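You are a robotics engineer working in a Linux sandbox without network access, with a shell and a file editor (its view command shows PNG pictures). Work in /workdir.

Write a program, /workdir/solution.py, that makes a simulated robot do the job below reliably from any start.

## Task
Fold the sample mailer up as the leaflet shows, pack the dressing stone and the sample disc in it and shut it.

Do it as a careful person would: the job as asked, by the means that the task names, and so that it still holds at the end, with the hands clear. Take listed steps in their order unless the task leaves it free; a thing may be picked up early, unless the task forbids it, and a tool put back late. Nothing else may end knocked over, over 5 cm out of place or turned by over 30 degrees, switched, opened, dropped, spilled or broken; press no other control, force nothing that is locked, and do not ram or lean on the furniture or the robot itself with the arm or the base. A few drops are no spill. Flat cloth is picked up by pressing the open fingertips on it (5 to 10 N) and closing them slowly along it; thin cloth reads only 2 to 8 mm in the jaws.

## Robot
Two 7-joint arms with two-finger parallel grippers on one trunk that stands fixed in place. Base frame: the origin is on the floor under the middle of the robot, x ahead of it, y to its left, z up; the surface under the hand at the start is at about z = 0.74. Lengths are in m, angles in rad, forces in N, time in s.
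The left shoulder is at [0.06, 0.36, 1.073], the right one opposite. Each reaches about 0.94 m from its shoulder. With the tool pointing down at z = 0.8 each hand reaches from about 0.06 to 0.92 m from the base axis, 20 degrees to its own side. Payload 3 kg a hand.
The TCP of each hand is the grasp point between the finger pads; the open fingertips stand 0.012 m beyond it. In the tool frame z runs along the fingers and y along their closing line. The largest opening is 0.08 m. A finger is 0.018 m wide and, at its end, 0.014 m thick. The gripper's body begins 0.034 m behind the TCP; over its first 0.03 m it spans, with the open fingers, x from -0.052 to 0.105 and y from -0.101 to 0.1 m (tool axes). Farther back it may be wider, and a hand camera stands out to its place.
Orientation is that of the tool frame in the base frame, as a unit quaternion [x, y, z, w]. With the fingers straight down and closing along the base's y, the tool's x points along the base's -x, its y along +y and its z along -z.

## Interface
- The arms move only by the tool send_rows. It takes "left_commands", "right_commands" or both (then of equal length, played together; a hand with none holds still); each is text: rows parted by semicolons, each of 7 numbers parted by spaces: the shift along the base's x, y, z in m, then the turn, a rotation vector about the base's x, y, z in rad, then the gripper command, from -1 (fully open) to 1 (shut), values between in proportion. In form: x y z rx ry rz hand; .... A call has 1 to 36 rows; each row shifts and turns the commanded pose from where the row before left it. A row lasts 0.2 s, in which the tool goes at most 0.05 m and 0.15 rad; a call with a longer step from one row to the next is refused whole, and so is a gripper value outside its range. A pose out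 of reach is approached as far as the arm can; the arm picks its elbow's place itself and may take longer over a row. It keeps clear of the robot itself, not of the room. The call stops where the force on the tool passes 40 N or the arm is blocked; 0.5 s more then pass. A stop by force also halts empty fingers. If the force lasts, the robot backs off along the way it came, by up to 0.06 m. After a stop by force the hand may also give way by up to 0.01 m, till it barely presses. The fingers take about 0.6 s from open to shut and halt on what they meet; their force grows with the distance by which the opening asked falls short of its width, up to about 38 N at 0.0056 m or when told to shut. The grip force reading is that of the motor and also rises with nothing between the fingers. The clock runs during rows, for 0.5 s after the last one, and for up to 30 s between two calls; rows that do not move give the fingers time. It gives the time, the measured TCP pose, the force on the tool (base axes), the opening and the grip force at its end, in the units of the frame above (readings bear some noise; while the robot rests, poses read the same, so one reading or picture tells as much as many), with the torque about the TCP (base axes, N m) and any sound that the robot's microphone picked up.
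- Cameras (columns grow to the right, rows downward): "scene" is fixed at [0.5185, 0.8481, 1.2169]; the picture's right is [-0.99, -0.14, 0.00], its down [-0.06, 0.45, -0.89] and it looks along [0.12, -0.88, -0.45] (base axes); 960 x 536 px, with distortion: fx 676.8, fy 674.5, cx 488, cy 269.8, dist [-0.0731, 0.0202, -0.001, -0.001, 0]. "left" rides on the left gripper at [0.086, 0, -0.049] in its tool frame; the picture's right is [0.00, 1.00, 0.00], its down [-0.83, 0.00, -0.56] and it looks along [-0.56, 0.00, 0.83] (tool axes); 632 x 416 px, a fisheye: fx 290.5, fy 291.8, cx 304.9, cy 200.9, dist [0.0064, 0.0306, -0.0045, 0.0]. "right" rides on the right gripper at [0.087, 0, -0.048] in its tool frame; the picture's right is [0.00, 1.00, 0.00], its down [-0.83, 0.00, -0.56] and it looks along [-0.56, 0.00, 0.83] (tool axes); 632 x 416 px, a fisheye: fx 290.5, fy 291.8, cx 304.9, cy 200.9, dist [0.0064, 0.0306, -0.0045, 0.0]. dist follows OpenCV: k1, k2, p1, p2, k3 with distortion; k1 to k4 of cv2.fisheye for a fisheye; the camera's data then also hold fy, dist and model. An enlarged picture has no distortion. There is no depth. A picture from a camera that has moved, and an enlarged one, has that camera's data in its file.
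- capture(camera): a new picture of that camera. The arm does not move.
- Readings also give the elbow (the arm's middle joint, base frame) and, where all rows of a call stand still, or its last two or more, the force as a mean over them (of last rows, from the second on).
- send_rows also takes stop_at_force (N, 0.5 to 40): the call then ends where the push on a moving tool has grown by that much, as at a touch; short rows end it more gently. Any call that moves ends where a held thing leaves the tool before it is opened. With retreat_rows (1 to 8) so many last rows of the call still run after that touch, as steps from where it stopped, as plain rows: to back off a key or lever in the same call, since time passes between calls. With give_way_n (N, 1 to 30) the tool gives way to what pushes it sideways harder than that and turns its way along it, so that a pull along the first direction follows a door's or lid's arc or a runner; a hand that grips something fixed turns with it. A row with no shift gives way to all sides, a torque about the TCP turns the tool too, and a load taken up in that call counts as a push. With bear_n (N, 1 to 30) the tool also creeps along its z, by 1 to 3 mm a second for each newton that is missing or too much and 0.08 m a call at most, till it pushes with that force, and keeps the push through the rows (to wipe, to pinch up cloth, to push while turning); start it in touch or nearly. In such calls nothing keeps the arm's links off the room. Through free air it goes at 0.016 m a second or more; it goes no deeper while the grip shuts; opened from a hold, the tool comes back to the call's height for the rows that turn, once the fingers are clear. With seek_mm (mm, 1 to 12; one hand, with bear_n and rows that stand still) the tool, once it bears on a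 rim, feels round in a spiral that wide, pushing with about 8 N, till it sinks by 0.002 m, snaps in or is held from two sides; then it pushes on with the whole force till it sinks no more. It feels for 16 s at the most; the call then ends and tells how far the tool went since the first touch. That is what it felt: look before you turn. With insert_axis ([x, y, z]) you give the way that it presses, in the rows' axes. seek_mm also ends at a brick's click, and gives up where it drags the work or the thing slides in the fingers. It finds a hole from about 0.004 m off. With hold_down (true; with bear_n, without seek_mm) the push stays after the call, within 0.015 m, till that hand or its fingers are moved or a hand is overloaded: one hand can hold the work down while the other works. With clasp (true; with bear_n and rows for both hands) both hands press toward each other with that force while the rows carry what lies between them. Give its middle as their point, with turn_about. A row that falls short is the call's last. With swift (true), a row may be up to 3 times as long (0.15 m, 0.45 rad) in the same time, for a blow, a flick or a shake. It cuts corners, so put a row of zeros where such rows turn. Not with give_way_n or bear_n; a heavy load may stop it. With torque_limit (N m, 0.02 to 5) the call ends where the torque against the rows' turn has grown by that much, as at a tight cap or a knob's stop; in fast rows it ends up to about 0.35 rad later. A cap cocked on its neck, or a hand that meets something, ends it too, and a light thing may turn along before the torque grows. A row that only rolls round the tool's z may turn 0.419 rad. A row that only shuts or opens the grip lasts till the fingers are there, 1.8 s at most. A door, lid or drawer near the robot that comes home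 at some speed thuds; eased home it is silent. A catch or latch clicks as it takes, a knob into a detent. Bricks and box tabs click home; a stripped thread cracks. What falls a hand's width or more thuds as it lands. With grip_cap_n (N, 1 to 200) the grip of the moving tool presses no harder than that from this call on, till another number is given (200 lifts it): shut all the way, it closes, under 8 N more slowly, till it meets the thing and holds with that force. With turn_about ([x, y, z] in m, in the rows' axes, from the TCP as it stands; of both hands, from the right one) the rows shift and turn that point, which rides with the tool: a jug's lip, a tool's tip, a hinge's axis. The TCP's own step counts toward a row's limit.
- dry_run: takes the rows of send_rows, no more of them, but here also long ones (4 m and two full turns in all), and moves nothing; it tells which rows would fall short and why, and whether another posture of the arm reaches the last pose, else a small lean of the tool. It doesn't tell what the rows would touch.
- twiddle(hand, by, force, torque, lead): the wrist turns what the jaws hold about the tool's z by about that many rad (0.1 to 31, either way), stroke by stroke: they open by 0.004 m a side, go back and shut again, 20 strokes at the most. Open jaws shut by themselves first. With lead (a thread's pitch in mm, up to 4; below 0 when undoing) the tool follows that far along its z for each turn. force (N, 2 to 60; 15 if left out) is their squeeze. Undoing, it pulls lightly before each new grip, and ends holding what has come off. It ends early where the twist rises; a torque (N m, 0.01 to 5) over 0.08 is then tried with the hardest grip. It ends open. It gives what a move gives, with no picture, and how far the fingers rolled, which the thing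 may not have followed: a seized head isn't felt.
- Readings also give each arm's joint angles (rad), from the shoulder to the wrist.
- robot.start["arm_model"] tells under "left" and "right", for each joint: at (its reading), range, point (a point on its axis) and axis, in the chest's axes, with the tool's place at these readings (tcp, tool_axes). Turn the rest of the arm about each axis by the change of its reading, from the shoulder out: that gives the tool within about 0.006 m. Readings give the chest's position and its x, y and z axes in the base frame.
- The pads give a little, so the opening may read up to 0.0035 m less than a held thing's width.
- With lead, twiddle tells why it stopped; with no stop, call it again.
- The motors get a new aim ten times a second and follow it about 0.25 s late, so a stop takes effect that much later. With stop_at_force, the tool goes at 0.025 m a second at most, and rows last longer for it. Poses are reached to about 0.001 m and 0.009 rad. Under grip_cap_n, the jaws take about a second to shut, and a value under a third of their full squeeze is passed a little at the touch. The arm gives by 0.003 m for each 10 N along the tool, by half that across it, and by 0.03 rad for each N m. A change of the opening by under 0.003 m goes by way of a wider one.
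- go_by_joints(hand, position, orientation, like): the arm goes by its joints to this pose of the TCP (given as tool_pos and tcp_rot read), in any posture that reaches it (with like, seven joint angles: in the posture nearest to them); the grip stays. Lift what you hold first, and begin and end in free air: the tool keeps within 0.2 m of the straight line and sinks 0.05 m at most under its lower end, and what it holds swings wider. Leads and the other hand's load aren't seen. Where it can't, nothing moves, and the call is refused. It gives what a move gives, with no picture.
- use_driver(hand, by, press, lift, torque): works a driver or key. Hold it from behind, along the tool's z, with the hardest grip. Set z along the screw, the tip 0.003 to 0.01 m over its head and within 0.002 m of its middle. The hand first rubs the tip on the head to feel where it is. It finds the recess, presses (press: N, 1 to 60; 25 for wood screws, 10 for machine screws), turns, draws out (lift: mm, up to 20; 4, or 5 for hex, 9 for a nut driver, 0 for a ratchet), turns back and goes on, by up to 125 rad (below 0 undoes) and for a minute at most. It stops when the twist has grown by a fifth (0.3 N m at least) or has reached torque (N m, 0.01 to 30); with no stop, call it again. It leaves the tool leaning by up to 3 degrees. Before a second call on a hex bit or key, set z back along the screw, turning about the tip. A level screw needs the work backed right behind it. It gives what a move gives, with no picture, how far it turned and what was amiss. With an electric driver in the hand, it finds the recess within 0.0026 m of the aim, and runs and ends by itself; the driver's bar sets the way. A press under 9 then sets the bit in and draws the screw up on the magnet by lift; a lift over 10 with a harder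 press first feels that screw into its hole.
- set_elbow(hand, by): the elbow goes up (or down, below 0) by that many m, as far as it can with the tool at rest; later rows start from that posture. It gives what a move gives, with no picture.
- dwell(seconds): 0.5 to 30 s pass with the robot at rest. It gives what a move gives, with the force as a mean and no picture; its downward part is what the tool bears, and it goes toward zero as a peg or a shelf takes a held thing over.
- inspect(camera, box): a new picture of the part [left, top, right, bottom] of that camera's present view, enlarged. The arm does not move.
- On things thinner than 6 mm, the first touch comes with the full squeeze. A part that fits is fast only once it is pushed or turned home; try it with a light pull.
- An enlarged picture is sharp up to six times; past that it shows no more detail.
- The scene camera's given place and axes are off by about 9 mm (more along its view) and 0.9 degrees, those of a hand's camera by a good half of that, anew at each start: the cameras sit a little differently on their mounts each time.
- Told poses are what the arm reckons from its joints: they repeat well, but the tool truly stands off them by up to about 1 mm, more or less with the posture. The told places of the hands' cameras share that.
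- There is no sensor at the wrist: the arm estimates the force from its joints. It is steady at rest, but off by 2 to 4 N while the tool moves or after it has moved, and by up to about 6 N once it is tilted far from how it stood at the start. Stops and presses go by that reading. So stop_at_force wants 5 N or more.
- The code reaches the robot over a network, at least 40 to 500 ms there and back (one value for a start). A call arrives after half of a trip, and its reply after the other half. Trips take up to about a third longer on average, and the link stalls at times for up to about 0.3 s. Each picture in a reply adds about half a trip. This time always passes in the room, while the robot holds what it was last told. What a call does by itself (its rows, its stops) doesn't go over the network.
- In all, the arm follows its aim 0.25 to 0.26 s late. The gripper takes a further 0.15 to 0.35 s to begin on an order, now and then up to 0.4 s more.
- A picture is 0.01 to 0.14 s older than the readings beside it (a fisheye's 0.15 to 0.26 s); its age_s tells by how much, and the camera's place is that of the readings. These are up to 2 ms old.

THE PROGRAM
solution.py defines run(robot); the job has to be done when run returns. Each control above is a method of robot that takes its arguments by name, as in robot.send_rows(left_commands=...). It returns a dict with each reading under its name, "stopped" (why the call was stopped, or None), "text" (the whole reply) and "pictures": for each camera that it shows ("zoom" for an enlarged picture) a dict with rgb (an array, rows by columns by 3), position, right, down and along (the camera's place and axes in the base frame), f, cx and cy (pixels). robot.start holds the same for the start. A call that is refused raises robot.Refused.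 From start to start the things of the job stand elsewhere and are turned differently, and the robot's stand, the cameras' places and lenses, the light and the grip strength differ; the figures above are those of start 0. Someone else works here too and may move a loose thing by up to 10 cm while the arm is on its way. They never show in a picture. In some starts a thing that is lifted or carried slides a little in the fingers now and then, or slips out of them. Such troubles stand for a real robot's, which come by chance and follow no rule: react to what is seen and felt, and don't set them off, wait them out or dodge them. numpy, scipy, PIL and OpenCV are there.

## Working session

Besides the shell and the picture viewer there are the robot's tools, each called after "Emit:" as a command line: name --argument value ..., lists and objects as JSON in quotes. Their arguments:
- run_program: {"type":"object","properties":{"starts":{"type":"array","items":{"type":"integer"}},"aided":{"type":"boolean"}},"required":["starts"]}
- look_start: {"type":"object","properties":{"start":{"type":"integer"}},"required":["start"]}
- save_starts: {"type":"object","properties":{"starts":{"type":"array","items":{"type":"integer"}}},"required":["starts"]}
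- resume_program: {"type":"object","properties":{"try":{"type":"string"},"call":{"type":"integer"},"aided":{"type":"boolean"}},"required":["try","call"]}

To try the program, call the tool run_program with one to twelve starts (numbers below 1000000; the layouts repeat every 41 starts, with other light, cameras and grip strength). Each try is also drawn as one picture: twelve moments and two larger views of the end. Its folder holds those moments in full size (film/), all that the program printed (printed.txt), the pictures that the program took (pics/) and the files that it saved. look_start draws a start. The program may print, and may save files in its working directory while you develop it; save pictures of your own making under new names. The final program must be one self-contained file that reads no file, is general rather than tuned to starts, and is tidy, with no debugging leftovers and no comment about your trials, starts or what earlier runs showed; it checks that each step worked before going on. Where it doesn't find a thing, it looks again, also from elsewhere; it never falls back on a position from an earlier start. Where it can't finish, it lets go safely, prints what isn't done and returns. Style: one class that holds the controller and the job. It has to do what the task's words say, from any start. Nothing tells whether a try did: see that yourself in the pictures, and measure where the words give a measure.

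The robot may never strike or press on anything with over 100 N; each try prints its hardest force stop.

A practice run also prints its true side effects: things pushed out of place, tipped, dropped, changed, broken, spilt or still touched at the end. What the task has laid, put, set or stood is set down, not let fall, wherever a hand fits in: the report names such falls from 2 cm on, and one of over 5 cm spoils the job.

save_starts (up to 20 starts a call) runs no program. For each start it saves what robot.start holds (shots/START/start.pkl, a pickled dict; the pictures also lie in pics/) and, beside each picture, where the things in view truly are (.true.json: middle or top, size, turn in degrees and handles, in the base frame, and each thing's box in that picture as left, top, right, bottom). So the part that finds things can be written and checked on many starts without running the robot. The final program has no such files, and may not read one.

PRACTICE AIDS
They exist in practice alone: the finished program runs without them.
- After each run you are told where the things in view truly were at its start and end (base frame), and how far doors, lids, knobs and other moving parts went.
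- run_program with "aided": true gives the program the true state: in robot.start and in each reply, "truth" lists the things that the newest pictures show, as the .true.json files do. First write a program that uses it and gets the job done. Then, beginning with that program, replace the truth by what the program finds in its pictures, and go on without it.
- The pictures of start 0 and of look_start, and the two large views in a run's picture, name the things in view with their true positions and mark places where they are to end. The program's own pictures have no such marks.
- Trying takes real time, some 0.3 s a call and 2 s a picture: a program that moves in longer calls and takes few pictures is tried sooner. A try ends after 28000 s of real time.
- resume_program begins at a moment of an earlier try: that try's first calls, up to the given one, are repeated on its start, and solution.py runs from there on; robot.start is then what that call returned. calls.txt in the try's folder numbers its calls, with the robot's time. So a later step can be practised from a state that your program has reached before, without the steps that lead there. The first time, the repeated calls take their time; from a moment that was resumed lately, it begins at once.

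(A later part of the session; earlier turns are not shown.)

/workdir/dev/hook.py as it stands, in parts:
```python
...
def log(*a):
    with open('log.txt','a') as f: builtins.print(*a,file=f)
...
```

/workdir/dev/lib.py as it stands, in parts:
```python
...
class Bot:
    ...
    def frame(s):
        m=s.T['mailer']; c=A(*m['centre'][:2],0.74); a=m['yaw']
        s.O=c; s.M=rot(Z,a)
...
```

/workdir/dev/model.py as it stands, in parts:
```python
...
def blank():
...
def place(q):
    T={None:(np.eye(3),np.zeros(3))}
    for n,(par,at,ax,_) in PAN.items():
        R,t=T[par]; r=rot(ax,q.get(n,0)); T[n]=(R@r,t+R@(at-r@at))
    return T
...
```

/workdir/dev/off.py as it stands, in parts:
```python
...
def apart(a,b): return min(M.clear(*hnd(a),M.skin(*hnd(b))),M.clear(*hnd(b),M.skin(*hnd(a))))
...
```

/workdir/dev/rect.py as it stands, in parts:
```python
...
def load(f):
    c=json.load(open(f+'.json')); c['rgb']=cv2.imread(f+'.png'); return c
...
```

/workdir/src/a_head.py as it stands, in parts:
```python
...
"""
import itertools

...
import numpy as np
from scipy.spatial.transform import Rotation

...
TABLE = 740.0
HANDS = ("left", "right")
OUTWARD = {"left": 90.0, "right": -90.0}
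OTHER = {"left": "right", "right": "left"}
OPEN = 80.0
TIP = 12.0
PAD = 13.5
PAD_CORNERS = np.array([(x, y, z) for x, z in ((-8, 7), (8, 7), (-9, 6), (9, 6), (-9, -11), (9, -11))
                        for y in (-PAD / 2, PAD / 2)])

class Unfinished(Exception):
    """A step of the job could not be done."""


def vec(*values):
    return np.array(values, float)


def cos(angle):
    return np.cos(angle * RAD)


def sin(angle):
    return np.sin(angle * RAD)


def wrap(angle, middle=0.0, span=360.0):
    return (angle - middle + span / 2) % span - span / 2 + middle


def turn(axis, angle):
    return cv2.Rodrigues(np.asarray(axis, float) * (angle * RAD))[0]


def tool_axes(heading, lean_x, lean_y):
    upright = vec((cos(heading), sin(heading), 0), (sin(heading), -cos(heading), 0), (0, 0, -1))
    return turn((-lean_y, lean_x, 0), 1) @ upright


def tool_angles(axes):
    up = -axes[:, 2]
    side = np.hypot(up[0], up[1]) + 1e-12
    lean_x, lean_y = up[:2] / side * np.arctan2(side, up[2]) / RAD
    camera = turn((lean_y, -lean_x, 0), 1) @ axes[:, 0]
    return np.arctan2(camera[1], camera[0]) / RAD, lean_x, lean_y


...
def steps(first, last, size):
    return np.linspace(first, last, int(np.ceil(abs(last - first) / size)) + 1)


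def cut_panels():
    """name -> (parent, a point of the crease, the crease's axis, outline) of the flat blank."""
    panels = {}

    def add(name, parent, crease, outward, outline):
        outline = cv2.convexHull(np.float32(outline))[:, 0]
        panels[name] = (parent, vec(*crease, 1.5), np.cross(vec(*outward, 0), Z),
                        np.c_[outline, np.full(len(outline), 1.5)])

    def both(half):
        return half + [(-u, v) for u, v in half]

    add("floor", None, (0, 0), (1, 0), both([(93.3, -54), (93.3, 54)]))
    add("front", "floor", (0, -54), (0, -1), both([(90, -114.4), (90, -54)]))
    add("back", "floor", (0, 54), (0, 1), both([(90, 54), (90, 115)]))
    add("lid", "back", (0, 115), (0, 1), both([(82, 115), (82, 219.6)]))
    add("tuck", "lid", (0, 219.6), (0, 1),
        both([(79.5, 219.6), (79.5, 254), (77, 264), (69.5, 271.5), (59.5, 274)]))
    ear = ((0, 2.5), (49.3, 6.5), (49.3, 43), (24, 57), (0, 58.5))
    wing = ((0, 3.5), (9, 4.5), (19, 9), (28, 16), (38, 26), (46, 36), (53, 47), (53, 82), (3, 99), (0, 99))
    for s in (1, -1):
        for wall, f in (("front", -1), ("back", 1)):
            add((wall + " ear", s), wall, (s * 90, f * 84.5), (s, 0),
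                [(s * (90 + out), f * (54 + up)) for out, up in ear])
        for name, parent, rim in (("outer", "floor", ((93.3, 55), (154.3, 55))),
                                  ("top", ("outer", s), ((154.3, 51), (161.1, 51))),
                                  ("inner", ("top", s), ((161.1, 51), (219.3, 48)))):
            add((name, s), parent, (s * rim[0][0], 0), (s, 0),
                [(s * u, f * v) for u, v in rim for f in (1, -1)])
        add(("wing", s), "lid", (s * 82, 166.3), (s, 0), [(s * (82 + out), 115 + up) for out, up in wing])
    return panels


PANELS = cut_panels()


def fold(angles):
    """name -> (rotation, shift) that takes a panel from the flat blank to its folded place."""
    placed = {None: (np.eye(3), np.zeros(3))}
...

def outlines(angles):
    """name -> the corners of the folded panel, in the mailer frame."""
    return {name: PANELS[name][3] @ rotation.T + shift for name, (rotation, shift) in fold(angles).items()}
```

View /workdir/m.jpg

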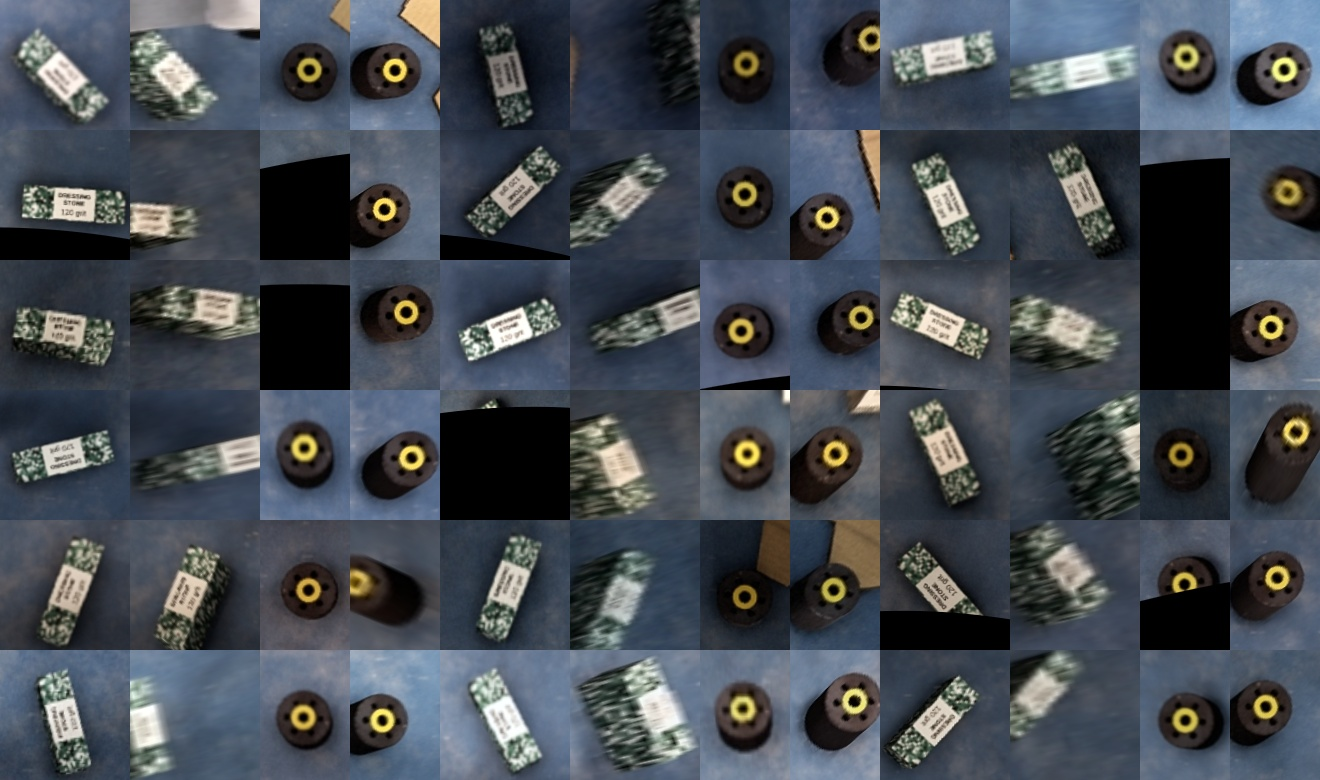

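```bash
cd /workdir && cp -r src dev/src_v1 && python3 - <<'E'
s=open('src/a_head.py').read()
s=s.replace("from scipy.spatial.transform","from scipy.optimize import least_squares\nfrom scipy.spatial.transform")
s=s.replace('add("floor", None, (0, 0), (1, 0),','add("floor", None, (0, 54), (0, -1),')
s=s.replace('''        outline = cv2.convexHull(np.float32(outline))[:, 0]
        panels[name] = (parent, vec(*crease, 1.5), np.cross(vec(*outward, 0), Z),
                        np.c_[outline, np.full(len(outline), 1.5)])
''','''        corners = cv2.convexHull(np.float32(outline))[:, 0]
        rim = np.vstack([np.linspace(a, b, int(np.linalg.norm(b - a) / 6) + 1, endpoint=False)
                         for a, b in zip(corners, np.roll(corners, -1, 0))])
        panels[name] = (parent, vec(*crease, 1.5), np.cross(vec(*outward, 0), Z), np.c_[rim, np.full(len(rim), 1.5)])
''')
s=s.replace('''PANELS = cut_panels()
''','''PANELS = cut_panels()
RIM_ENDS = np.cumsum([len(panel[3]) for panel in PANELS.values()])
RIM_OF = dict(zip(PANELS, np.split(np.arange(RIM_ENDS[-1]), RIM_ENDS[:-1])))
RIM_NEXT = np.concatenate([np.roll(indices, -1) for indices in RIM_OF.values()])
''')
a=s.index('def outlines(')
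s=s[:a]+'''def rims(mailer):
    """Points round all panels, and the panels' normals there, in the base frame."""
    placed, to_base = fold(mailer), turn(Z, mailer["yaw"])
    points = np.vstack([PANELS[name][3] @ rotation.T + shift for name, (rotation, shift) in placed.items()])
    normals = np.repeat([rotation[:, 2] for rotation, _ in placed.values()], np.diff(RIM_ENDS, prepend=0), 0)
    return points @ to_base.T + (mailer["x"], mailer["y"], 0), normals @ to_base.T


'''
open('src/a_head.py','w').write(s)
E
cat > src/a_sight.py <<'E'
def project(view, points, mount=None):
    """The pixels at which points appear. The mount is how far the camera sits off its told place."""
    mount = view["mount"] if mount is None else mount
    x, y, z = np.moveaxis(((points - view["place"]) @ view["axes"] - mount[:3]) @ turn(mount[3:], 1), -1, 0)
    side = np.hypot(x, y) + 1e-9
    angle = np.minimum(np.arctan2(side, z), 1.9)
    scale = angle * np.polyval([*view["dist"][::-1], 1], angle ** 2) / side
    return np.stack([view["f"] * x * scale + view["cx"], view["fy"] * y * scale + view["cy"]], -1)


def sample(image, pixels):
    return cv2.remap(image, np.float32(pixels), None, cv2.INTER_LINEAR)


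def shades(rgb):
    """Lightness, warmth (red over blue) and greenness, all as logarithms."""
    red, green, blue = np.moveaxis(np.log(np.float32(rgb) + 10), -1, 0)
    return np.dstack([(red + green + blue) / 3, red - blue, green - (red + blue) / 2])


def level_grid(low, high, size, height):
    x, y = np.meshgrid(np.arange(low[0], high[0], size), np.arange(low[1], high[1], size), indexing="ij")
    return np.dstack([x, y, np.full(x.shape, height)])


def covered(view, points):
    """The pixels that the mailer covers."""
    mask = np.zeros(view["card"].shape, np.uint8)
    for panel in np.split(np.int32(project(view, points) * 8), RIM_ENDS[:-1]):
        cv2.fillPoly(mask, [panel], 1, shift=3)
    return mask


def overlap(views, mailer):
    """Grows with the card, and falls with the table, that is seen where this mailer would be."""
    points = rims(mailer)[0]
    return sum(view["card"][covered(view, points).view(bool)].sum() for view in views)


def climb(views, mailer, strides, rounds=3):
    """Changes the named measures of the mailer, in ever shorter strides, while its overlap grows."""
    best = overlap(views, mailer)
    for scale in 0.5 ** np.arange(rounds):
        before = -np.inf
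        while best > before:
            before = best
            for name, sign in itertools.product(strides, (1, -1)):
                other = {**mailer, name: mailer[name] + sign * scale * strides[name]}
                score = overlap(views, other)
                if score > best + 10:
                    mailer, best = other, score
    return mailer


def find_edges(view, mailer, reach):
    """Pairs points of the mailer's silhouette with the nearest border between card and table."""
    points, normals = rims(mailer)
    pixels, mask = project(view, points), covered(view, points) * np.float32(1)
    across = (pixels[RIM_NEXT] - pixels) @ ((0, 1), (-1, 0))
    across /= np.linalg.norm(across, axis=1, keepdims=True) + 1e-9
    thickness = np.abs(((project(view, points + 1.5 * normals) - pixels) * across).sum(1))
    index, outward = np.tile(np.arange(len(points)), 2), np.r_[across, -across]
    middle = (pixels + pixels[RIM_NEXT])[index] / 2

    def along(image, offsets):
        return sample(image, middle[:, None] + (thickness[index, None] + offsets)[..., None] * outward[:, None])

    offsets = np.arange(-reach, reach + 0.1, 0.25)
    drop = along(view["tint"], offsets - 1) - along(view["tint"], offsets + 1)
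    border = (along(view["card"], offsets - 2.5) > 0.5) & (along(view["card"], offsets + 3.5) < -0.6)
    best = np.argmax(drop * border * (1 - 0.4 * (offsets / reach) ** 2), 1)
    free = along(mask, vec(2.5, 4, 6)).max(1) < 0.5
    good = free & border[np.arange(len(best)), best] & (np.abs(offsets[best]) < reach)
    return index[good], outward[good], ((middle * outward).sum(1) + offsets[best])[good]


def refine(views, mailer, doubts, mounts=(), reaches=(8, 4)):
    """Fits the named measures of the mailer, and any camera mounts given, to the edges in the pictures.

    Returns the mailer, and for each picture the number of edge points that agree with it.
    """
    names, prior = list(doubts), vec(*(mailer[name] for name in doubts), *np.zeros(6 * len(mounts)))
    spread = vec(*doubts.values(), *(6, 6, 6, 0.7, 0.7, 0.7) * len(mounts))

    def misses(values):
        points = rims({**mailer, **dict(zip(names, values))})[0]
        points = (points + points[RIM_NEXT]) / 2
        moved = {id(mount): part for mount, part in zip(mounts, values[len(names):].reshape(-1, 6))}
        return [(project(view, points[index], moved.get(id(view["mount"]))) * outward).sum(1) - found
                for view, (index, outward, found) in zip(views, edges)]

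    values = prior
    for reach in reaches:
        edges = [find_edges(view, mailer, reach) for view in views]
        values = least_squares(lambda v: np.concatenate([*misses(v), (v - prior) / spread]), values,
                               loss="cauchy", f_scale=reach / 5, x_scale=spread, max_nfev=12).x
        mailer = {**mailer, **dict(zip(names, values))}
        for mount, part in zip(mounts, values[len(names):].reshape(-1, 6)):
            mount[:] = part
    return mailer, [int((np.abs(miss) < 1.5).sum()) for miss in misses(values)]


def item_pattern(name, yaw, size):
    """Lightness and greenness of an item's top, against those of its surroundings."""
    half = {"stone": 58, "disc": 34}[name]
    along, across = np.abs(np.moveaxis(level_grid((-half, -half), (half + 1, half + 1), size, 0) @ turn(Z, yaw), -1, 0)[:2])
    if name == "stone":
        body, label = [np.clip(np.minimum(length - along, 16 - across) / size + 0.5, 0, 1) for length in (50, 22)]
        return np.float32(np.dstack([0.8 * label + 0.1 * body, body - label]))
    radius = np.hypot(along, across)
    ring = (radius > 5.5) & (radius < 11.5)
    return np.float32(np.dstack([1.1 * ring - 0.8 * (radius < 28), 2 * ring]))


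def match_item(view, name, low, high, size, height, yaws):
    """How well, where and at what yaw an item fits best in this part of a level plane."""
    grid = level_grid(low, high, size, height)
    image = shades(cv2.GaussianBlur(sample(np.float32(view["rgb"]), project(view, grid)), (0, 0), 2 / size))
    image = image[..., ::2] * np.float32((1, 6))
    image += np.random.default_rng(0).normal(0, 0.05, image.shape).astype(np.float32)
    found = []
    for yaw in yaws:
        pattern = item_pattern(name, yaw, size)
        _, score, _, (column, row) = cv2.minMaxLoc(cv2.matchTemplate(image, pattern, cv2.TM_CCOEFF_NORMED))
        found.append((score, *grid[row + len(pattern) // 2, column + len(pattern) // 2, :2], yaw))
    return max(found)


def read_picture(picture, mount, table=None):
    """Adds the camera's pose to a picture, and for each pixel whether it shows card (1) or table (-1)."""
    view = dict(picture, mount=mount, place=1000 * vec(*picture["position"]) - TABLE * Z,
                axes=vec(picture["right"], picture["down"], picture["along"]).T)
    rgb = cv2.GaussianBlur(np.float32(picture["rgb"]), (0, 0), 0.8)
    lightness, warmth, _ = np.moveaxis(shades(rgb), -1, 0)
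    view["table"] = np.percentile(warmth, 18) if table is None else table
    view["card"] = np.float32(np.interp(warmth - view["table"], (0.22, 0.36, 0.55, 0.7), (-1, -0.2, -0.2, 1))
                              * np.clip(2 * (lightness - 2.6), 0, 1))
    view["tint"] = rgb[..., 0] - rgb[..., 2] * np.float32(np.exp(view["table"] + 0.1))
    return view


E
cat > /tmp/t.py <<'E'
import pickle,json,glob,time
exec(open('src/a_head.py').read()+open('src/a_sight.py').read())
np.set_printoptions(precision=1,suppress=True,linewidth=200)
for s in range(0,46,2):
    st=pickle.load(open(f'shots/{s}/start.pkl','rb')); T={}
    for f in glob.glob(f'shots/{s}/pics/*.true.json'):
        for t in json.load(open(f))['things']: T[t['name']]=t
    t0=time.time(); mounts={h:np.zeros(6) for h in HANDS}
    V=[read_picture(st['pictures'][h],mounts[h]) for h in HANDS]
    grid=level_grid((200,-550),(1000,500),5,0); card=sum(sample(v['card'],project(v,grid)) for v in V)
    mid=grid[np.unravel_index(cv2.GaussianBlur(card,(0,0),16).argmax(),card.shape)]
    c=[]
    for yaw in range(0,360,30):
        x,y,_=mid-turn(Z,yaw)@(0,60,0); c.append(climb(V,{**dict.fromkeys(PANELS,0.),'x':x,'y':y,'yaw':yaw},{'x':20,'y':20,'yaw':8},1))
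    m=climb(V,max(c,key=lambda m:overlap(V,m)),{'x':8,'y':8,'yaw':4}); t1=time.time()
    m,n=refine(V,m,{'x':10,'y':10,'yaw':3},list(mounts.values()),(12,8,4))
    M=T['sample mailer']; o=f"{s} {t1-t0:.1f} {time.time()-t1:.1f} tb{V[0]['table']:.2f} {vec(m['x']-1000*M['centre'][0],m['y']-1000*M['centre'][1],wrap(m['yaw']-M['yaw']))} {n}"
    for nm,k,v in(('stone','dressing stone',V[1]),('disc','sample disc',V[0])):
        r=match_item(v,nm,(250,-700),(950,700),2,17,range(0,180,10) if nm=='stone' else [0])
        r2=match_item(v,nm,vec(*r[1:3])-70,vec(*r[1:3])+70,1,17,r[3]+np.arange(-7,8) if nm=='stone' else [0])
        o+=f" | {r[0]:.2f} {r2[0]:.2f} {vec(r2[1]-1000*T[k]['centre'][0],r2[2]-1000*T[k]['centre'][1],wrap(r2[3]-T[k]['yaw'],0,180)*(nm=='stone'))}"
    print(o)
E
python3 /tmp/t.py
```

```text
0 1.1 0.3 tb-0.36 [-8.3 -1.5 -0. ] [183, 178] | 0.73 0.74 [-10.   1.   2.] | 0.73 0.74 [-10.  -2.   0.]
2 1.2 0.5 tb-0.34 [ 8.4  0.4 -0.6] [245, 253] | 0.66 0.66 [7. 2. 2.] | 0.56 0.56 [ 5. -2.  0.]
4 0.6 0.3 tb-0.39 [ 4.6 -3.4  0.5] [276, 271] | 0.62 0.64 [ 7. -3.  0.] | 0.70 0.70 [ 2. -4. -0.]
6 0.5 0.3 tb-0.23 [-1.1 -0.3  0.7] [203, 274] | 0.69 0.69 [ 0.  1. -1.] | 0.31 0.30 [ 380. -461.   -0.]
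8 0.6 0.5 tb-0.14 [ 2.9 -1.2  0.7] [200, 241] | 0.81 0.81 [ 4. -2.  1.] | 0.33 0.32 [ 488. -398.    0.]
10 0.4 0.3 tb-0.21 [ 3.9 -0.5 -0. ] [208, 199] | 0.35 0.35 [341. 598.  13.] | 0.59 0.59 [1. 1. 0.]
12 0.6 0.3 tb-0.13 [-3.  -2.3  0.6] [184, 232] | 0.72 0.72 [-2. -2.  0.] | 0.74 0.74 [-6. -4.  0.]
14 0.5 0.3 tb-0.27 [-2.7  2.4 -0.4] [200, 251] | 0.42 0.43 [-3.  3.  3.] | 0.40 0.40 [ 0. -1. -0.]
16 0.4 0.3 tb-0.24 [-1.8  1.2  0.3] [275, 270] | 0.75 0.75 [-4.  2.  0.] | 0.50 0.51 [0. 0. 0.]
18 0.5 0.3 tb-0.24 [8.1 1.4 0.5] [230, 226] | 0.69 0.70 [8. 1. 1.] | 0.63 0.63 [5. 1. 0.]
20 0.5 0.4 tb-0.27 [-1.8 -2.7 -0.3] [164, 247] | 0.79 0.78 [-1. -1.  1.] | 0.66 0.66 [-3. -4.  0.]
22 0.8 0.6 tb-0.15 [-0.3 -2.1  0.1] [152, 230] | 0.37 0.37 [135. 671.  18.] | 0.71 0.71 [-4. -3. -0.]
24 0.5 0.4 tb-0.25 [ 9.  -2.  -0.3] [238, 273] | 0.70 0.72 [10.  1.  0.] | 0.69 0.69 [ 8. -4. -0.]
26 0.7 0.4 tb-0.21 [ 3.9 -1.8 -0.4] [271, 261] | 0.62 0.62 [ 2. -3.  1.] | 0.59 0.59 [ 2. -5. -0.]
28 0.7 0.4 tb-0.29 [-0.7 -4.2 -0. ] [258, 233] | 0.79 0.79 [-2. -2.  1.] | 0.70 0.70 [-2. -5. -0.]
30 0.5 0.4 tb-0.28 [-0.6  3.3  0.2] [252, 264] | 0.74 0.74 [-1.  3.  0.] | 0.67 0.67 [-2.  3.  0.]
32 0.6 0.3 tb-0.16 [-2.7 -2.9  0.3] [179, 235] | 0.28 0.28 [-258.   -7.   28.] | 0.70 0.70 [-4. -3. -0.]
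34 0.5 0.3 tb-0.33 [ 2.6  0.7 -0.5] [241, 253] | 0.68 0.68 [1. 0. 1.] | 0.54 0.55 [4. 1. 0.]
36 0.7 0.3 tb-0.21 [ 1.8 -4.   0.2] [239, 236] | 0.66 0.67 [ 3. -3.  1.] | 0.72 0.73 [ 0. -7. -0.]
38 0.6 0.3 tb-0.20 [1.9 2.9 0.3] [268, 285] | 0.72 0.71 [4. 5. 0.] | 0.66 0.66 [-3.  2.  0.]
40 0.8 0.4 tb-0.34 [4.8 0.  0.3] [177, 218] | 0.65 0.66 [3. 2. 1.] | 0.69 0.69 [2. 0. 0.]
42 0.6 0.3 tb-0.39 [ 4.3 -0.9 -0.1] [278, 134] | 0.47 0.48 [ 6. -7.  2.] | 0.58 0.58 [ 3. -2.  0.]
44 0.6 0.3 tb-0.38 [-3.9 -1.6  0.9] [214, 234] | 0.63 0.64 [ 2. -1.  1.] | 0.48 0.49 [-5. -4.  0.]
```

```bash
cd /workdir && python3 - <<'E'
s=open('src/a_head.py').read()
s=s.replace('''class Unfinished(Exception):
    """A step of the job could not be done."""''','''class Setback(Exception):
    """A step of the job did not go as planned."""''')
s=s.replace('''OUTWARD = {"left": 90.0, "right": -90.0}
''','''OUTWARD = {"left": 1, "right": -1}
''')
s=s.replace('''OPEN = 80.0
''','''ITEM_HAND = {"stone": "right", "disc": "left"}
ITEM_HEIGHT = 17.0
OPEN = 80.0
''')
s=s.replace("    for s in (1, -1):\n        for wall, f","    for side, s in ((\"right \", 1), (\"left \", -1)):\n        for wall, f")
s=s.replace('add((wall + " ear", s), wall','add(side + wall + " ear", wall')
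s=s.replace('("top", ("outer", s),','("top", side + "outer",').replace('("inner", ("top", s),','("inner", side + "top",')
s=s.replace('add((name, s), parent','add(side + name, parent').replace('add(("wing", s), "lid"','add(side + "wing", "lid"')
s=s.replace('''def cut_panels():''','''def raised(pose, height):
    return pose + vec(0, 0, height, 0, 0, 0, 0)


def span(panel, first, last):
    """The states that a panel may be in."""
    return [{panel: angle} for angle in steps(first, last, 4)]


def cut_panels():''')
open('src/a_head.py','w').write(s)
E
cat > src/b_motion.py <<'E'
class MailerJob:
    """The controller of both arms and the job that they do."""

    def __init__(self, robot):
        self.robot = robot
        self.reading = robot.start
        self.aim = {hand: self.measured(hand) for hand in HANDS}
        self.heard = ""
        self.mounts = {hand: np.zeros(6) for hand in HANDS}
        self.table_warmth = {}
        self.mailer = dict.fromkeys((*PANELS, "x", "y", "yaw"), 0.0)
        self.items = {}
        self.room = None
        self.bench = None
        self.side = 1
        self.holds = {}
        self.carried = None

    # ------------------------------------------------------------------ moving

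    def measured(self, hand):
        heading, lean_x, lean_y = tool_angles(Rotation.from_quat(self.reading[hand + "_tcp_rot"]).as_matrix())
        place = 1000 * np.array(self.reading[hand + "_tool_pos"]) - TABLE * Z
        return vec(*place, wrap(heading, 90 * OUTWARD[hand]), lean_x, lean_y, 1000 * self.reading[hand + "_width"])

    def give(self, hand):
        """How far something keeps the hand from its aim."""
        return (self.measured(hand) - self.aim[hand])[:3]

    def rows_through(self, hand, poses, step):
        """One pose for each row on the way through these poses, at most step apart."""
        rows, last = [], self.aim[hand]
        for pose in np.array(poses, float).reshape(-1, 7):
            pose[3] = wrap(pose[3], 90 * OUTWARD[hand])
            change = pose - last
            swing = np.hypot(1.1 * change[3], 1.3 * np.hypot(*change[4:6]))
            count = max(1, int(np.ceil(max(np.linalg.norm(change[:3]) / step, swing / 7.5) - 1e-6)))
            rows += [np.r_[row[:6], pose[6]] for row in np.linspace(last, pose, count + 1)[1:]]
            last = pose
        return rows

    def move(self, paths, step=45.0):
        """Takes each hand through its poses, both at once."""
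        rows = {hand: self.rows_through(hand, poses, step) for hand, poses in paths.items()}
        count = max(map(len, rows.values()))
        for first in range(0, count, 36):
            commands, aim = {}, dict(self.aim)
            for hand, poses in rows.items():
                lines = []
                for index in range(first, min(count, first + 36)):
                    last, pose = aim[hand], poses[min(index, len(poses) - 1)].copy()
                    pose[:3] = last[:3] + np.round(pose[:3] - last[:3], 1)
                    swing = Rotation.from_matrix(tool_axes(*pose[3:6]) @ tool_axes(*last[3:6]).T).as_rotvec()
                    grip = np.clip(1 - 2 * pose[6] / OPEN, -1, 1)
                    lines.append(" ".join("%.6f" % n for n in (*(pose - last)[:3] / 1000, *swing, grip)))
                    aim[hand] = pose
                commands[hand + "_commands"] = "; ".join(lines)
            try:
                self.reading = self.robot.send_rows(**commands)
            except self.robot.Refused as refusal:
                raise Setback(f"a move was refused: {refusal}") from None
            self.aim = aim
            self.heard += self.reading["text"]
            short = any(np.abs(self.measured(hand) - aim[hand])[:6].max() > 14 for hand in rows)
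            if self.reading["stopped"] or short:
                self.aim = {hand: np.r_[self.measured(hand)[:6], aim[hand][6]] for hand in HANDS}
                raise Setback(self.reading["stopped"] or "a pose was out of reach")

    def fly(self, poses, height=None):
        """Takes hands up, by default well above the mailer, across, and down to their poses."""
        height = height or 70 + rims(self.mailer)[0][:, 2].max()
        paths = {}
        for hand, pose in poses.items():
            up, over = (raised(end, max(height - end[2], 0)) for end in (self.aim[hand], pose))
            paths[hand] = [up] * int(up[2] > self.aim[hand][2]) + [over] * int(over[2] > pose[2]) + [pose]
        self.move(paths)

    def shifted(self, hand, by=(0, 0, 0), back=0.0, width=None):
        """The hand's pose, shifted in the base frame and drawn back along its fingers."""
        pose = self.aim[hand].copy()
        pose[:3] += vec(*by) - back * tool_axes(*pose[3:6])[:, 2]
        pose[6] = pose[6] if width is None else width
        return pose

    def grip(self, hand, width):
        self.move({hand: self.shifted(hand, width=width)})
        return self.measured(hand)[6]

    def pinch(self, hand):
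        if not 1.2 < self.grip(hand, 0) < 6:
            raise Setback("the fingers missed the card")

    def let_go(self, hand):
        self.grip(hand, 40)
        self.move({hand: self.shifted(hand, (0, 0, 15), back=50)}, step=25)

    def wait(self, seconds):
        self.reading = self.robot.dwell(seconds=seconds)
        self.heard += self.reading["text"]

    def in_base(self, point):
        """A point of the mailer frame, in the base frame."""
        return vec(self.mailer["x"], self.mailer["y"], 0) + turn(Z, self.mailer["yaw"]) @ point

    def in_mailer(self, place):
        return (place[:2] - self.in_base((0, 0, 0))[:2]) @ turn(Z, self.mailer["yaw"])[:2, :2]

    def at(self, point, tool, width, spot=(0, 0, TIP)):
        """The pose that puts a spot of the tool on a point of the mailer frame.

        Everything is given as for work on the mailer's right side, and is mirrored when self.side is -1.
        """
        place = (vec(*point) - tool_axes(*tool) @ vec(*spot)) * (self.side, 1, 1)
        heading = tool[0] if self.side > 0 else 180 - tool[0]
        lean = turn(Z, self.mailer["yaw"]) @ (self.side * tool[1], tool[2], 0)
        return vec(*self.in_base(place), heading + self.mailer["yaw"], *lean[:2], width)

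    def against(self, point, normal, tool, finger, width=OPEN):
        """The pose that lays one finger's pad against a face, over this point of it."""
        reach = (PAD_CORNERS @ tool_axes(*tool).T @ -vec(*normal)).max()
        return self.at(vec(*point) + reach * vec(*normal), tool, width, (0, finger * (width + PAD) / 2, TIP - 7))

    def behind(self, panel, flat, angles, tool):
        """The pose that lays the outer pad against the outside of a panel, at a point of the flat blank."""
        rotation, shift = fold(angles)[panel]
        return self.against(rotation @ vec(*flat, 0) + shift, -rotation[:, 2], tool, -1)

    def reach_in(self, hand, pose, height=None, back=55.0):
        """Flies to behind a pose and goes the last stretch slowly, along the fingers."""
        self.fly({hand: pose - back * np.r_[tool_axes(*pose[3:6])[:, 2], 0, 0, 0, 0]}, height)
        self.move({hand: pose}, step=10)

    def land(self, poses, height=None):
        """Lowers hands gently on to poses that lie a little under what they meet."""
        self.fly({hand: raised(pose, 35) for hand, pose in poses.items()}, height)
        heights = (22, 14, 9, 6.5, 5, 3.7, 2.4, 1.2, 0)
        self.move({hand: [raised(pose, h) for h in heights] for hand, pose in poses.items()})

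    def bear_down(self, hand, sag=8.0):
        """Presses a landed hand down until its arm gives by this much."""
        self.move({hand: raised(self.aim[hand], np.clip(self.give(hand)[2] - sag, -6, 3))}, step=1.2)

    def feel(self, hand, poses):
        """Goes slowly along poses in a line till something resists, and tells how far before the first that was."""
        way_back = (poses[0] - poses[-1])[:3] / np.linalg.norm((poses[0] - poses[-1])[:3])
        for pose in poses:
            self.move({hand: pose}, step=1.5)
            if self.give(hand) @ way_back > 1.4:
                return (self.measured(hand) - poses[0])[:3] @ way_back
        raise Setback("the finger did not meet the card's edge")

    def release(self, *hands):
        """Takes these hands off the mailer, if they hold it."""
        for hand in hands:
            place = self.holds.pop(hand, None)
            if place:
                self.move({hand: self.shifted(hand, self.give(hand))}, step=3)
            if place == "front":
                self.let_go(hand)
            elif place:
                self.move({hand: self.shifted(hand, (0, 0, 15), back=50)}, step=15)

    def withdraw(self):
        """Sets down what is carried, lets go of the mailer and backs both hands away from it."""
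        self.holds = {}
        with contextlib.suppress(Setback):
            if self.carried:
                self.set_down(self.items[self.carried])
        for hand in sorted(HANDS, key=lambda hand: self.give(hand)[2]):
            with contextlib.suppress(Setback):
                self.move({hand: self.shifted(hand, self.give(hand))}, step=3)
                width = self.measured(hand)[6]
                if 1.2 < width < 20:
                    self.grip(hand, width + 24)
                if self.aim[hand][2] < 260:
                    self.move({hand: self.shifted(hand, (0, 0, 20), back=50)}, step=12)

E
cat > src/c_look.py <<'E'
    # ------------------------------------------------------------------ looking

    def pictures(self, hands):
        self.wait(0.5)
        views = []
        for hand in hands:
            picture = self.robot.capture(camera=hand)["pictures"][hand]
            views.append(read_picture(picture, self.mounts[hand], self.table_warmth.get(hand)))
            self.table_warmth[hand] = views[-1]["table"]
        return views

    def view_from(self, targets, bearing, elevation, distance):
        """Pictures by these hands, each from its own side, of their target points."""
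        poses = {}
        for hand, target in targets.items():
            side = vec(cos(bearing), OUTWARD[hand] * sin(bearing), 0)
            tool = (OUTWARD[hand] * bearing, *(62 - elevation) * side[:2])
            camera = target + distance * (cos(elevation) * side + sin(elevation) * Z)
            poses[hand] = vec(*(camera - tool_axes(*tool) @ (86, 0, -49)), *tool, OPEN)
        self.fly(poses)
        return self.pictures(targets)

    def overview(self, hands, x, y, elevation):
        return self.view_from({hand: vec(x, y * OUTWARD[hand], 0) for hand in hands},
                              180, elevation, 400 / sin(elevation))

    def survey(self):
        """Finds the blank, learns from it how the hand cameras sit on their mounts, and maps the table."""
        for mount in self.mounts.values():
            mount[:] = 0
        wide = self.overview(HANDS, 490, 230, 86) + self.overview(HANDS, 770, 200, 58)
        self.mailer = find_mailer(wide, self.mailer)
        middle = dict.fromkeys(HANDS, self.in_base((0, 60, 0)))
        close = self.view_from(middle, 125, 52, 420) + self.view_from(middle, 70, 52, 340)
        self.mailer, agreeing = refine(wide + close, self.mailer, {"x": 10, "y": 10, "yaw": 3},
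                                       list(self.mounts.values()), (14, 8, 4, 3))
        if min(agreeing[4:]) < 150 or sum(agreeing[:2]) < 200:
            raise Setback("the blank was not seen in one place from all sides")
        self.room = table_room(wide, self.mailer)
        clear = self.room[:, np.abs(MAP[0, :, 1]) < 250] > 0
        near = MAP[np.argmax(clear[:, 35:-35].all(1)), 0, 0]
        far = MAP[np.flatnonzero(clear.mean(1) > 0.95).max(initial=0), 0, 0]
        self.bench = {"flat": vec(max(min(580, far - 260), near + 195), 0),
                      "box": vec(max(min(560, far - 280), near + 110), 0)}
        for name in ITEM_HAND:
            self.spot(name, wide)
        return True

    def look(self, *choices):
        """Measures the mailer anew with the free hands. Each choice lists states that some panels may be in."""
        free = dict.fromkeys([hand for hand in HANDS if hand not in self.holds], self.in_base((0, 25, 45)))
        for bearings, distance in (((125, 80), 390), ((140, 100), 470)):
            views = [view for bearing in bearings[:3 - len(free)] for view in self.view_from(free, bearing, 48, distance)]
            mailer = fit_mailer(views, self.mailer, choices)
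            if misfit(views, mailer) > 0.05:
                other = fit_mailer(views, find_mailer(views, self.mailer), choices)
                mailer = max(mailer, other, key=lambda state: overlap(views, state))
            if misfit(views, mailer) < 0.1:
                self.mailer = mailer
                return
        raise Setback("the mailer was not found in the pictures")

    def spot(self, name, views, around=None, reach=80, base=0.0):
        """Looks for an item on the whole table or near a place, and notes where it is."""
        low, high = (MAP[0, 0], MAP[-1, -1]) if around is None else (around[:2] - reach - 60, around[:2] + reach + 60)
        turns = vec(*range(-9, 9)) if name == "stone" else vec(0)
        matches = [match_item(view, name, low, high, 2, base + ITEM_HEIGHT, 10 * turns) for view in views]
        _, x, y, yaw = max(matches)
        score, *place = match_item(views[matches.index(max(matches))], name, (x - 66, y - 66), (x + 66, y + 66),
                                   1, base + ITEM_HEIGHT, yaw + turns)
        if score > 0.45:
            self.items[name] = vec(*place)
        return score > 0.45

    def search(self, name):
        """Looks for an item from one place after another."""
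        for x, y, elevation in ((520, 320, 82), (680, 280, 70), (520, 520, 82), (540, 180, 82)):
            if self.spot(name, self.overview([ITEM_HAND[name]], x, y, elevation)):
                return
        raise Setback(f"the {name} was not found")

E
cat >> src/a_sight.py <<'E'
def misfit(views, mailer):
    """The share of this mailer's silhouette in which the pictures show the table."""
    inside = np.concatenate([view["card"][covered(view, rims(mailer)[0]).view(bool)] for view in views])
    return ((inside < -0.6).sum() + 200) / ((np.abs(inside) > 0.6).sum() + 200)


def fit_mailer(views, mailer, choices):
    """The state of the mailer that suits the pictures best, near the given one."""
    for stride in (8, 2):
        for states in choices:
            mailer = max(({**mailer, **state} for state in states), key=lambda state: overlap(views, state))
        mailer = climb(views, mailer, {"x": stride, "y": stride, "yaw": stride / 2}, 2)
    panels = {"front", "back", "lid", "tuck", *(name for states in choices for name in states[0])}
    return refine(views, mailer, {"x": 5, "y": 5, "yaw": 2, **dict.fromkeys(sorted(panels), 1.5)})[0]


def find_mailer(views, mailer):
    """Searches the whole table for a mailer that is folded like the given one."""
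    card = sum(sample(view["card"], project(view, MAP)) for view in views)
    middle = MAP[np.unravel_index(cv2.GaussianBlur(card, (0, 0), 14).argmax(), card.shape)]
    guesses = []
    for yaw in range(0, 360, 30):
        x, y, _ = middle - rims({**mailer, "x": 0, "y": 0, "yaw": yaw})[0].mean(0)
        guesses.append(climb(views, {**mailer, "x": x, "y": y, "yaw": yaw}, {"x": 20, "y": 20, "yaw": 8}, 1))
    return climb(views, max(guesses, key=lambda guess: overlap(views, guess)), {"x": 8, "y": 8, "yaw": 4})


def table_room(views, mailer):
    """For each cell of the map, how far it is from the table's edge and from things that stand on the table."""
    bare = np.uint8(sum(sample(view["card"][:FINGER_ROW], project(view, MAP)) < -0.6 for view in views) > 0)
    bare = cv2.morphologyEx(cv2.medianBlur(bare, 5), cv2.MORPH_OPEN, np.ones((9, 9)))
    table = cv2.fillConvexPoly(np.zeros_like(bare), cv2.convexHull(cv2.findNonZero(bare)), 1)
    for panel in np.split(np.int32((rims(mailer)[0] - MAP[0, 0])[:, 1::-1] / CELL), RIM_ENDS[:-1]):
        cv2.fillPoly(bare, [panel], 1)
    bare = table * cv2.morphologyEx(bare, cv2.MORPH_CLOSE, np.ones((19, 19)))
    return CELL * cv2.distanceTransform(np.pad(bare, 1), cv2.DIST_L2, 5)[1:-1, 1:-1]


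E
python3 - <<'E'
s=open('/workdir/src/a_sight.py').read()
s=s.replace('''def covered(view''','''CELL = 5
MAP = level_grid((200, -750), (1050, 750), CELL, 0)
FINGER_ROW = 265


def covered(view''')
open('/workdir/src/a_sight.py','w').write(s)
s=open('/workdir/src/a_head.py').read()
s=s.replace("import itertools","import contextlib\nimport itertools")
open('/workdir/src/a_head.py','w').write(s)
import pickle,numpy as np
L=pickle.load(open('/workdir/dev/layouts.pkl','rb')); o=[]
for s,l in L.items():
    F=np.linspace(*l['leaf'],50)*1000; c=1000*np.array(l['stone']['centre'][:2]); a=np.radians((l['stone']['yaw']+225)%180-225); e=np.array([np.cos(a),np.sin(a)]); n=e[::-1]*(1,-1)
    d=1000*np.array(l['disc']['centre'][:2])
    o.append((round(min(np.linalg.norm(F-p,axis=1).min() for p in(c+113*e,c+100*n,c-100*n,c-54*e))),round(min(np.linalg.norm(F-p,axis=1).min() for p in(d+(30,-100),d+(54,0)))),s))
print(sorted(o)[:5],sorted(o,key=lambda r:r[1])[:5])
E
```

```text
[(39, 318, 27), (52, 398, 15), (103, 298, 6), (106, 172, 29), (138, 409, 31)] [(366, 69, 10), (395, 96, 11), (254, 113, 16), (184, 115, 23), (258, 121, 1)]
```

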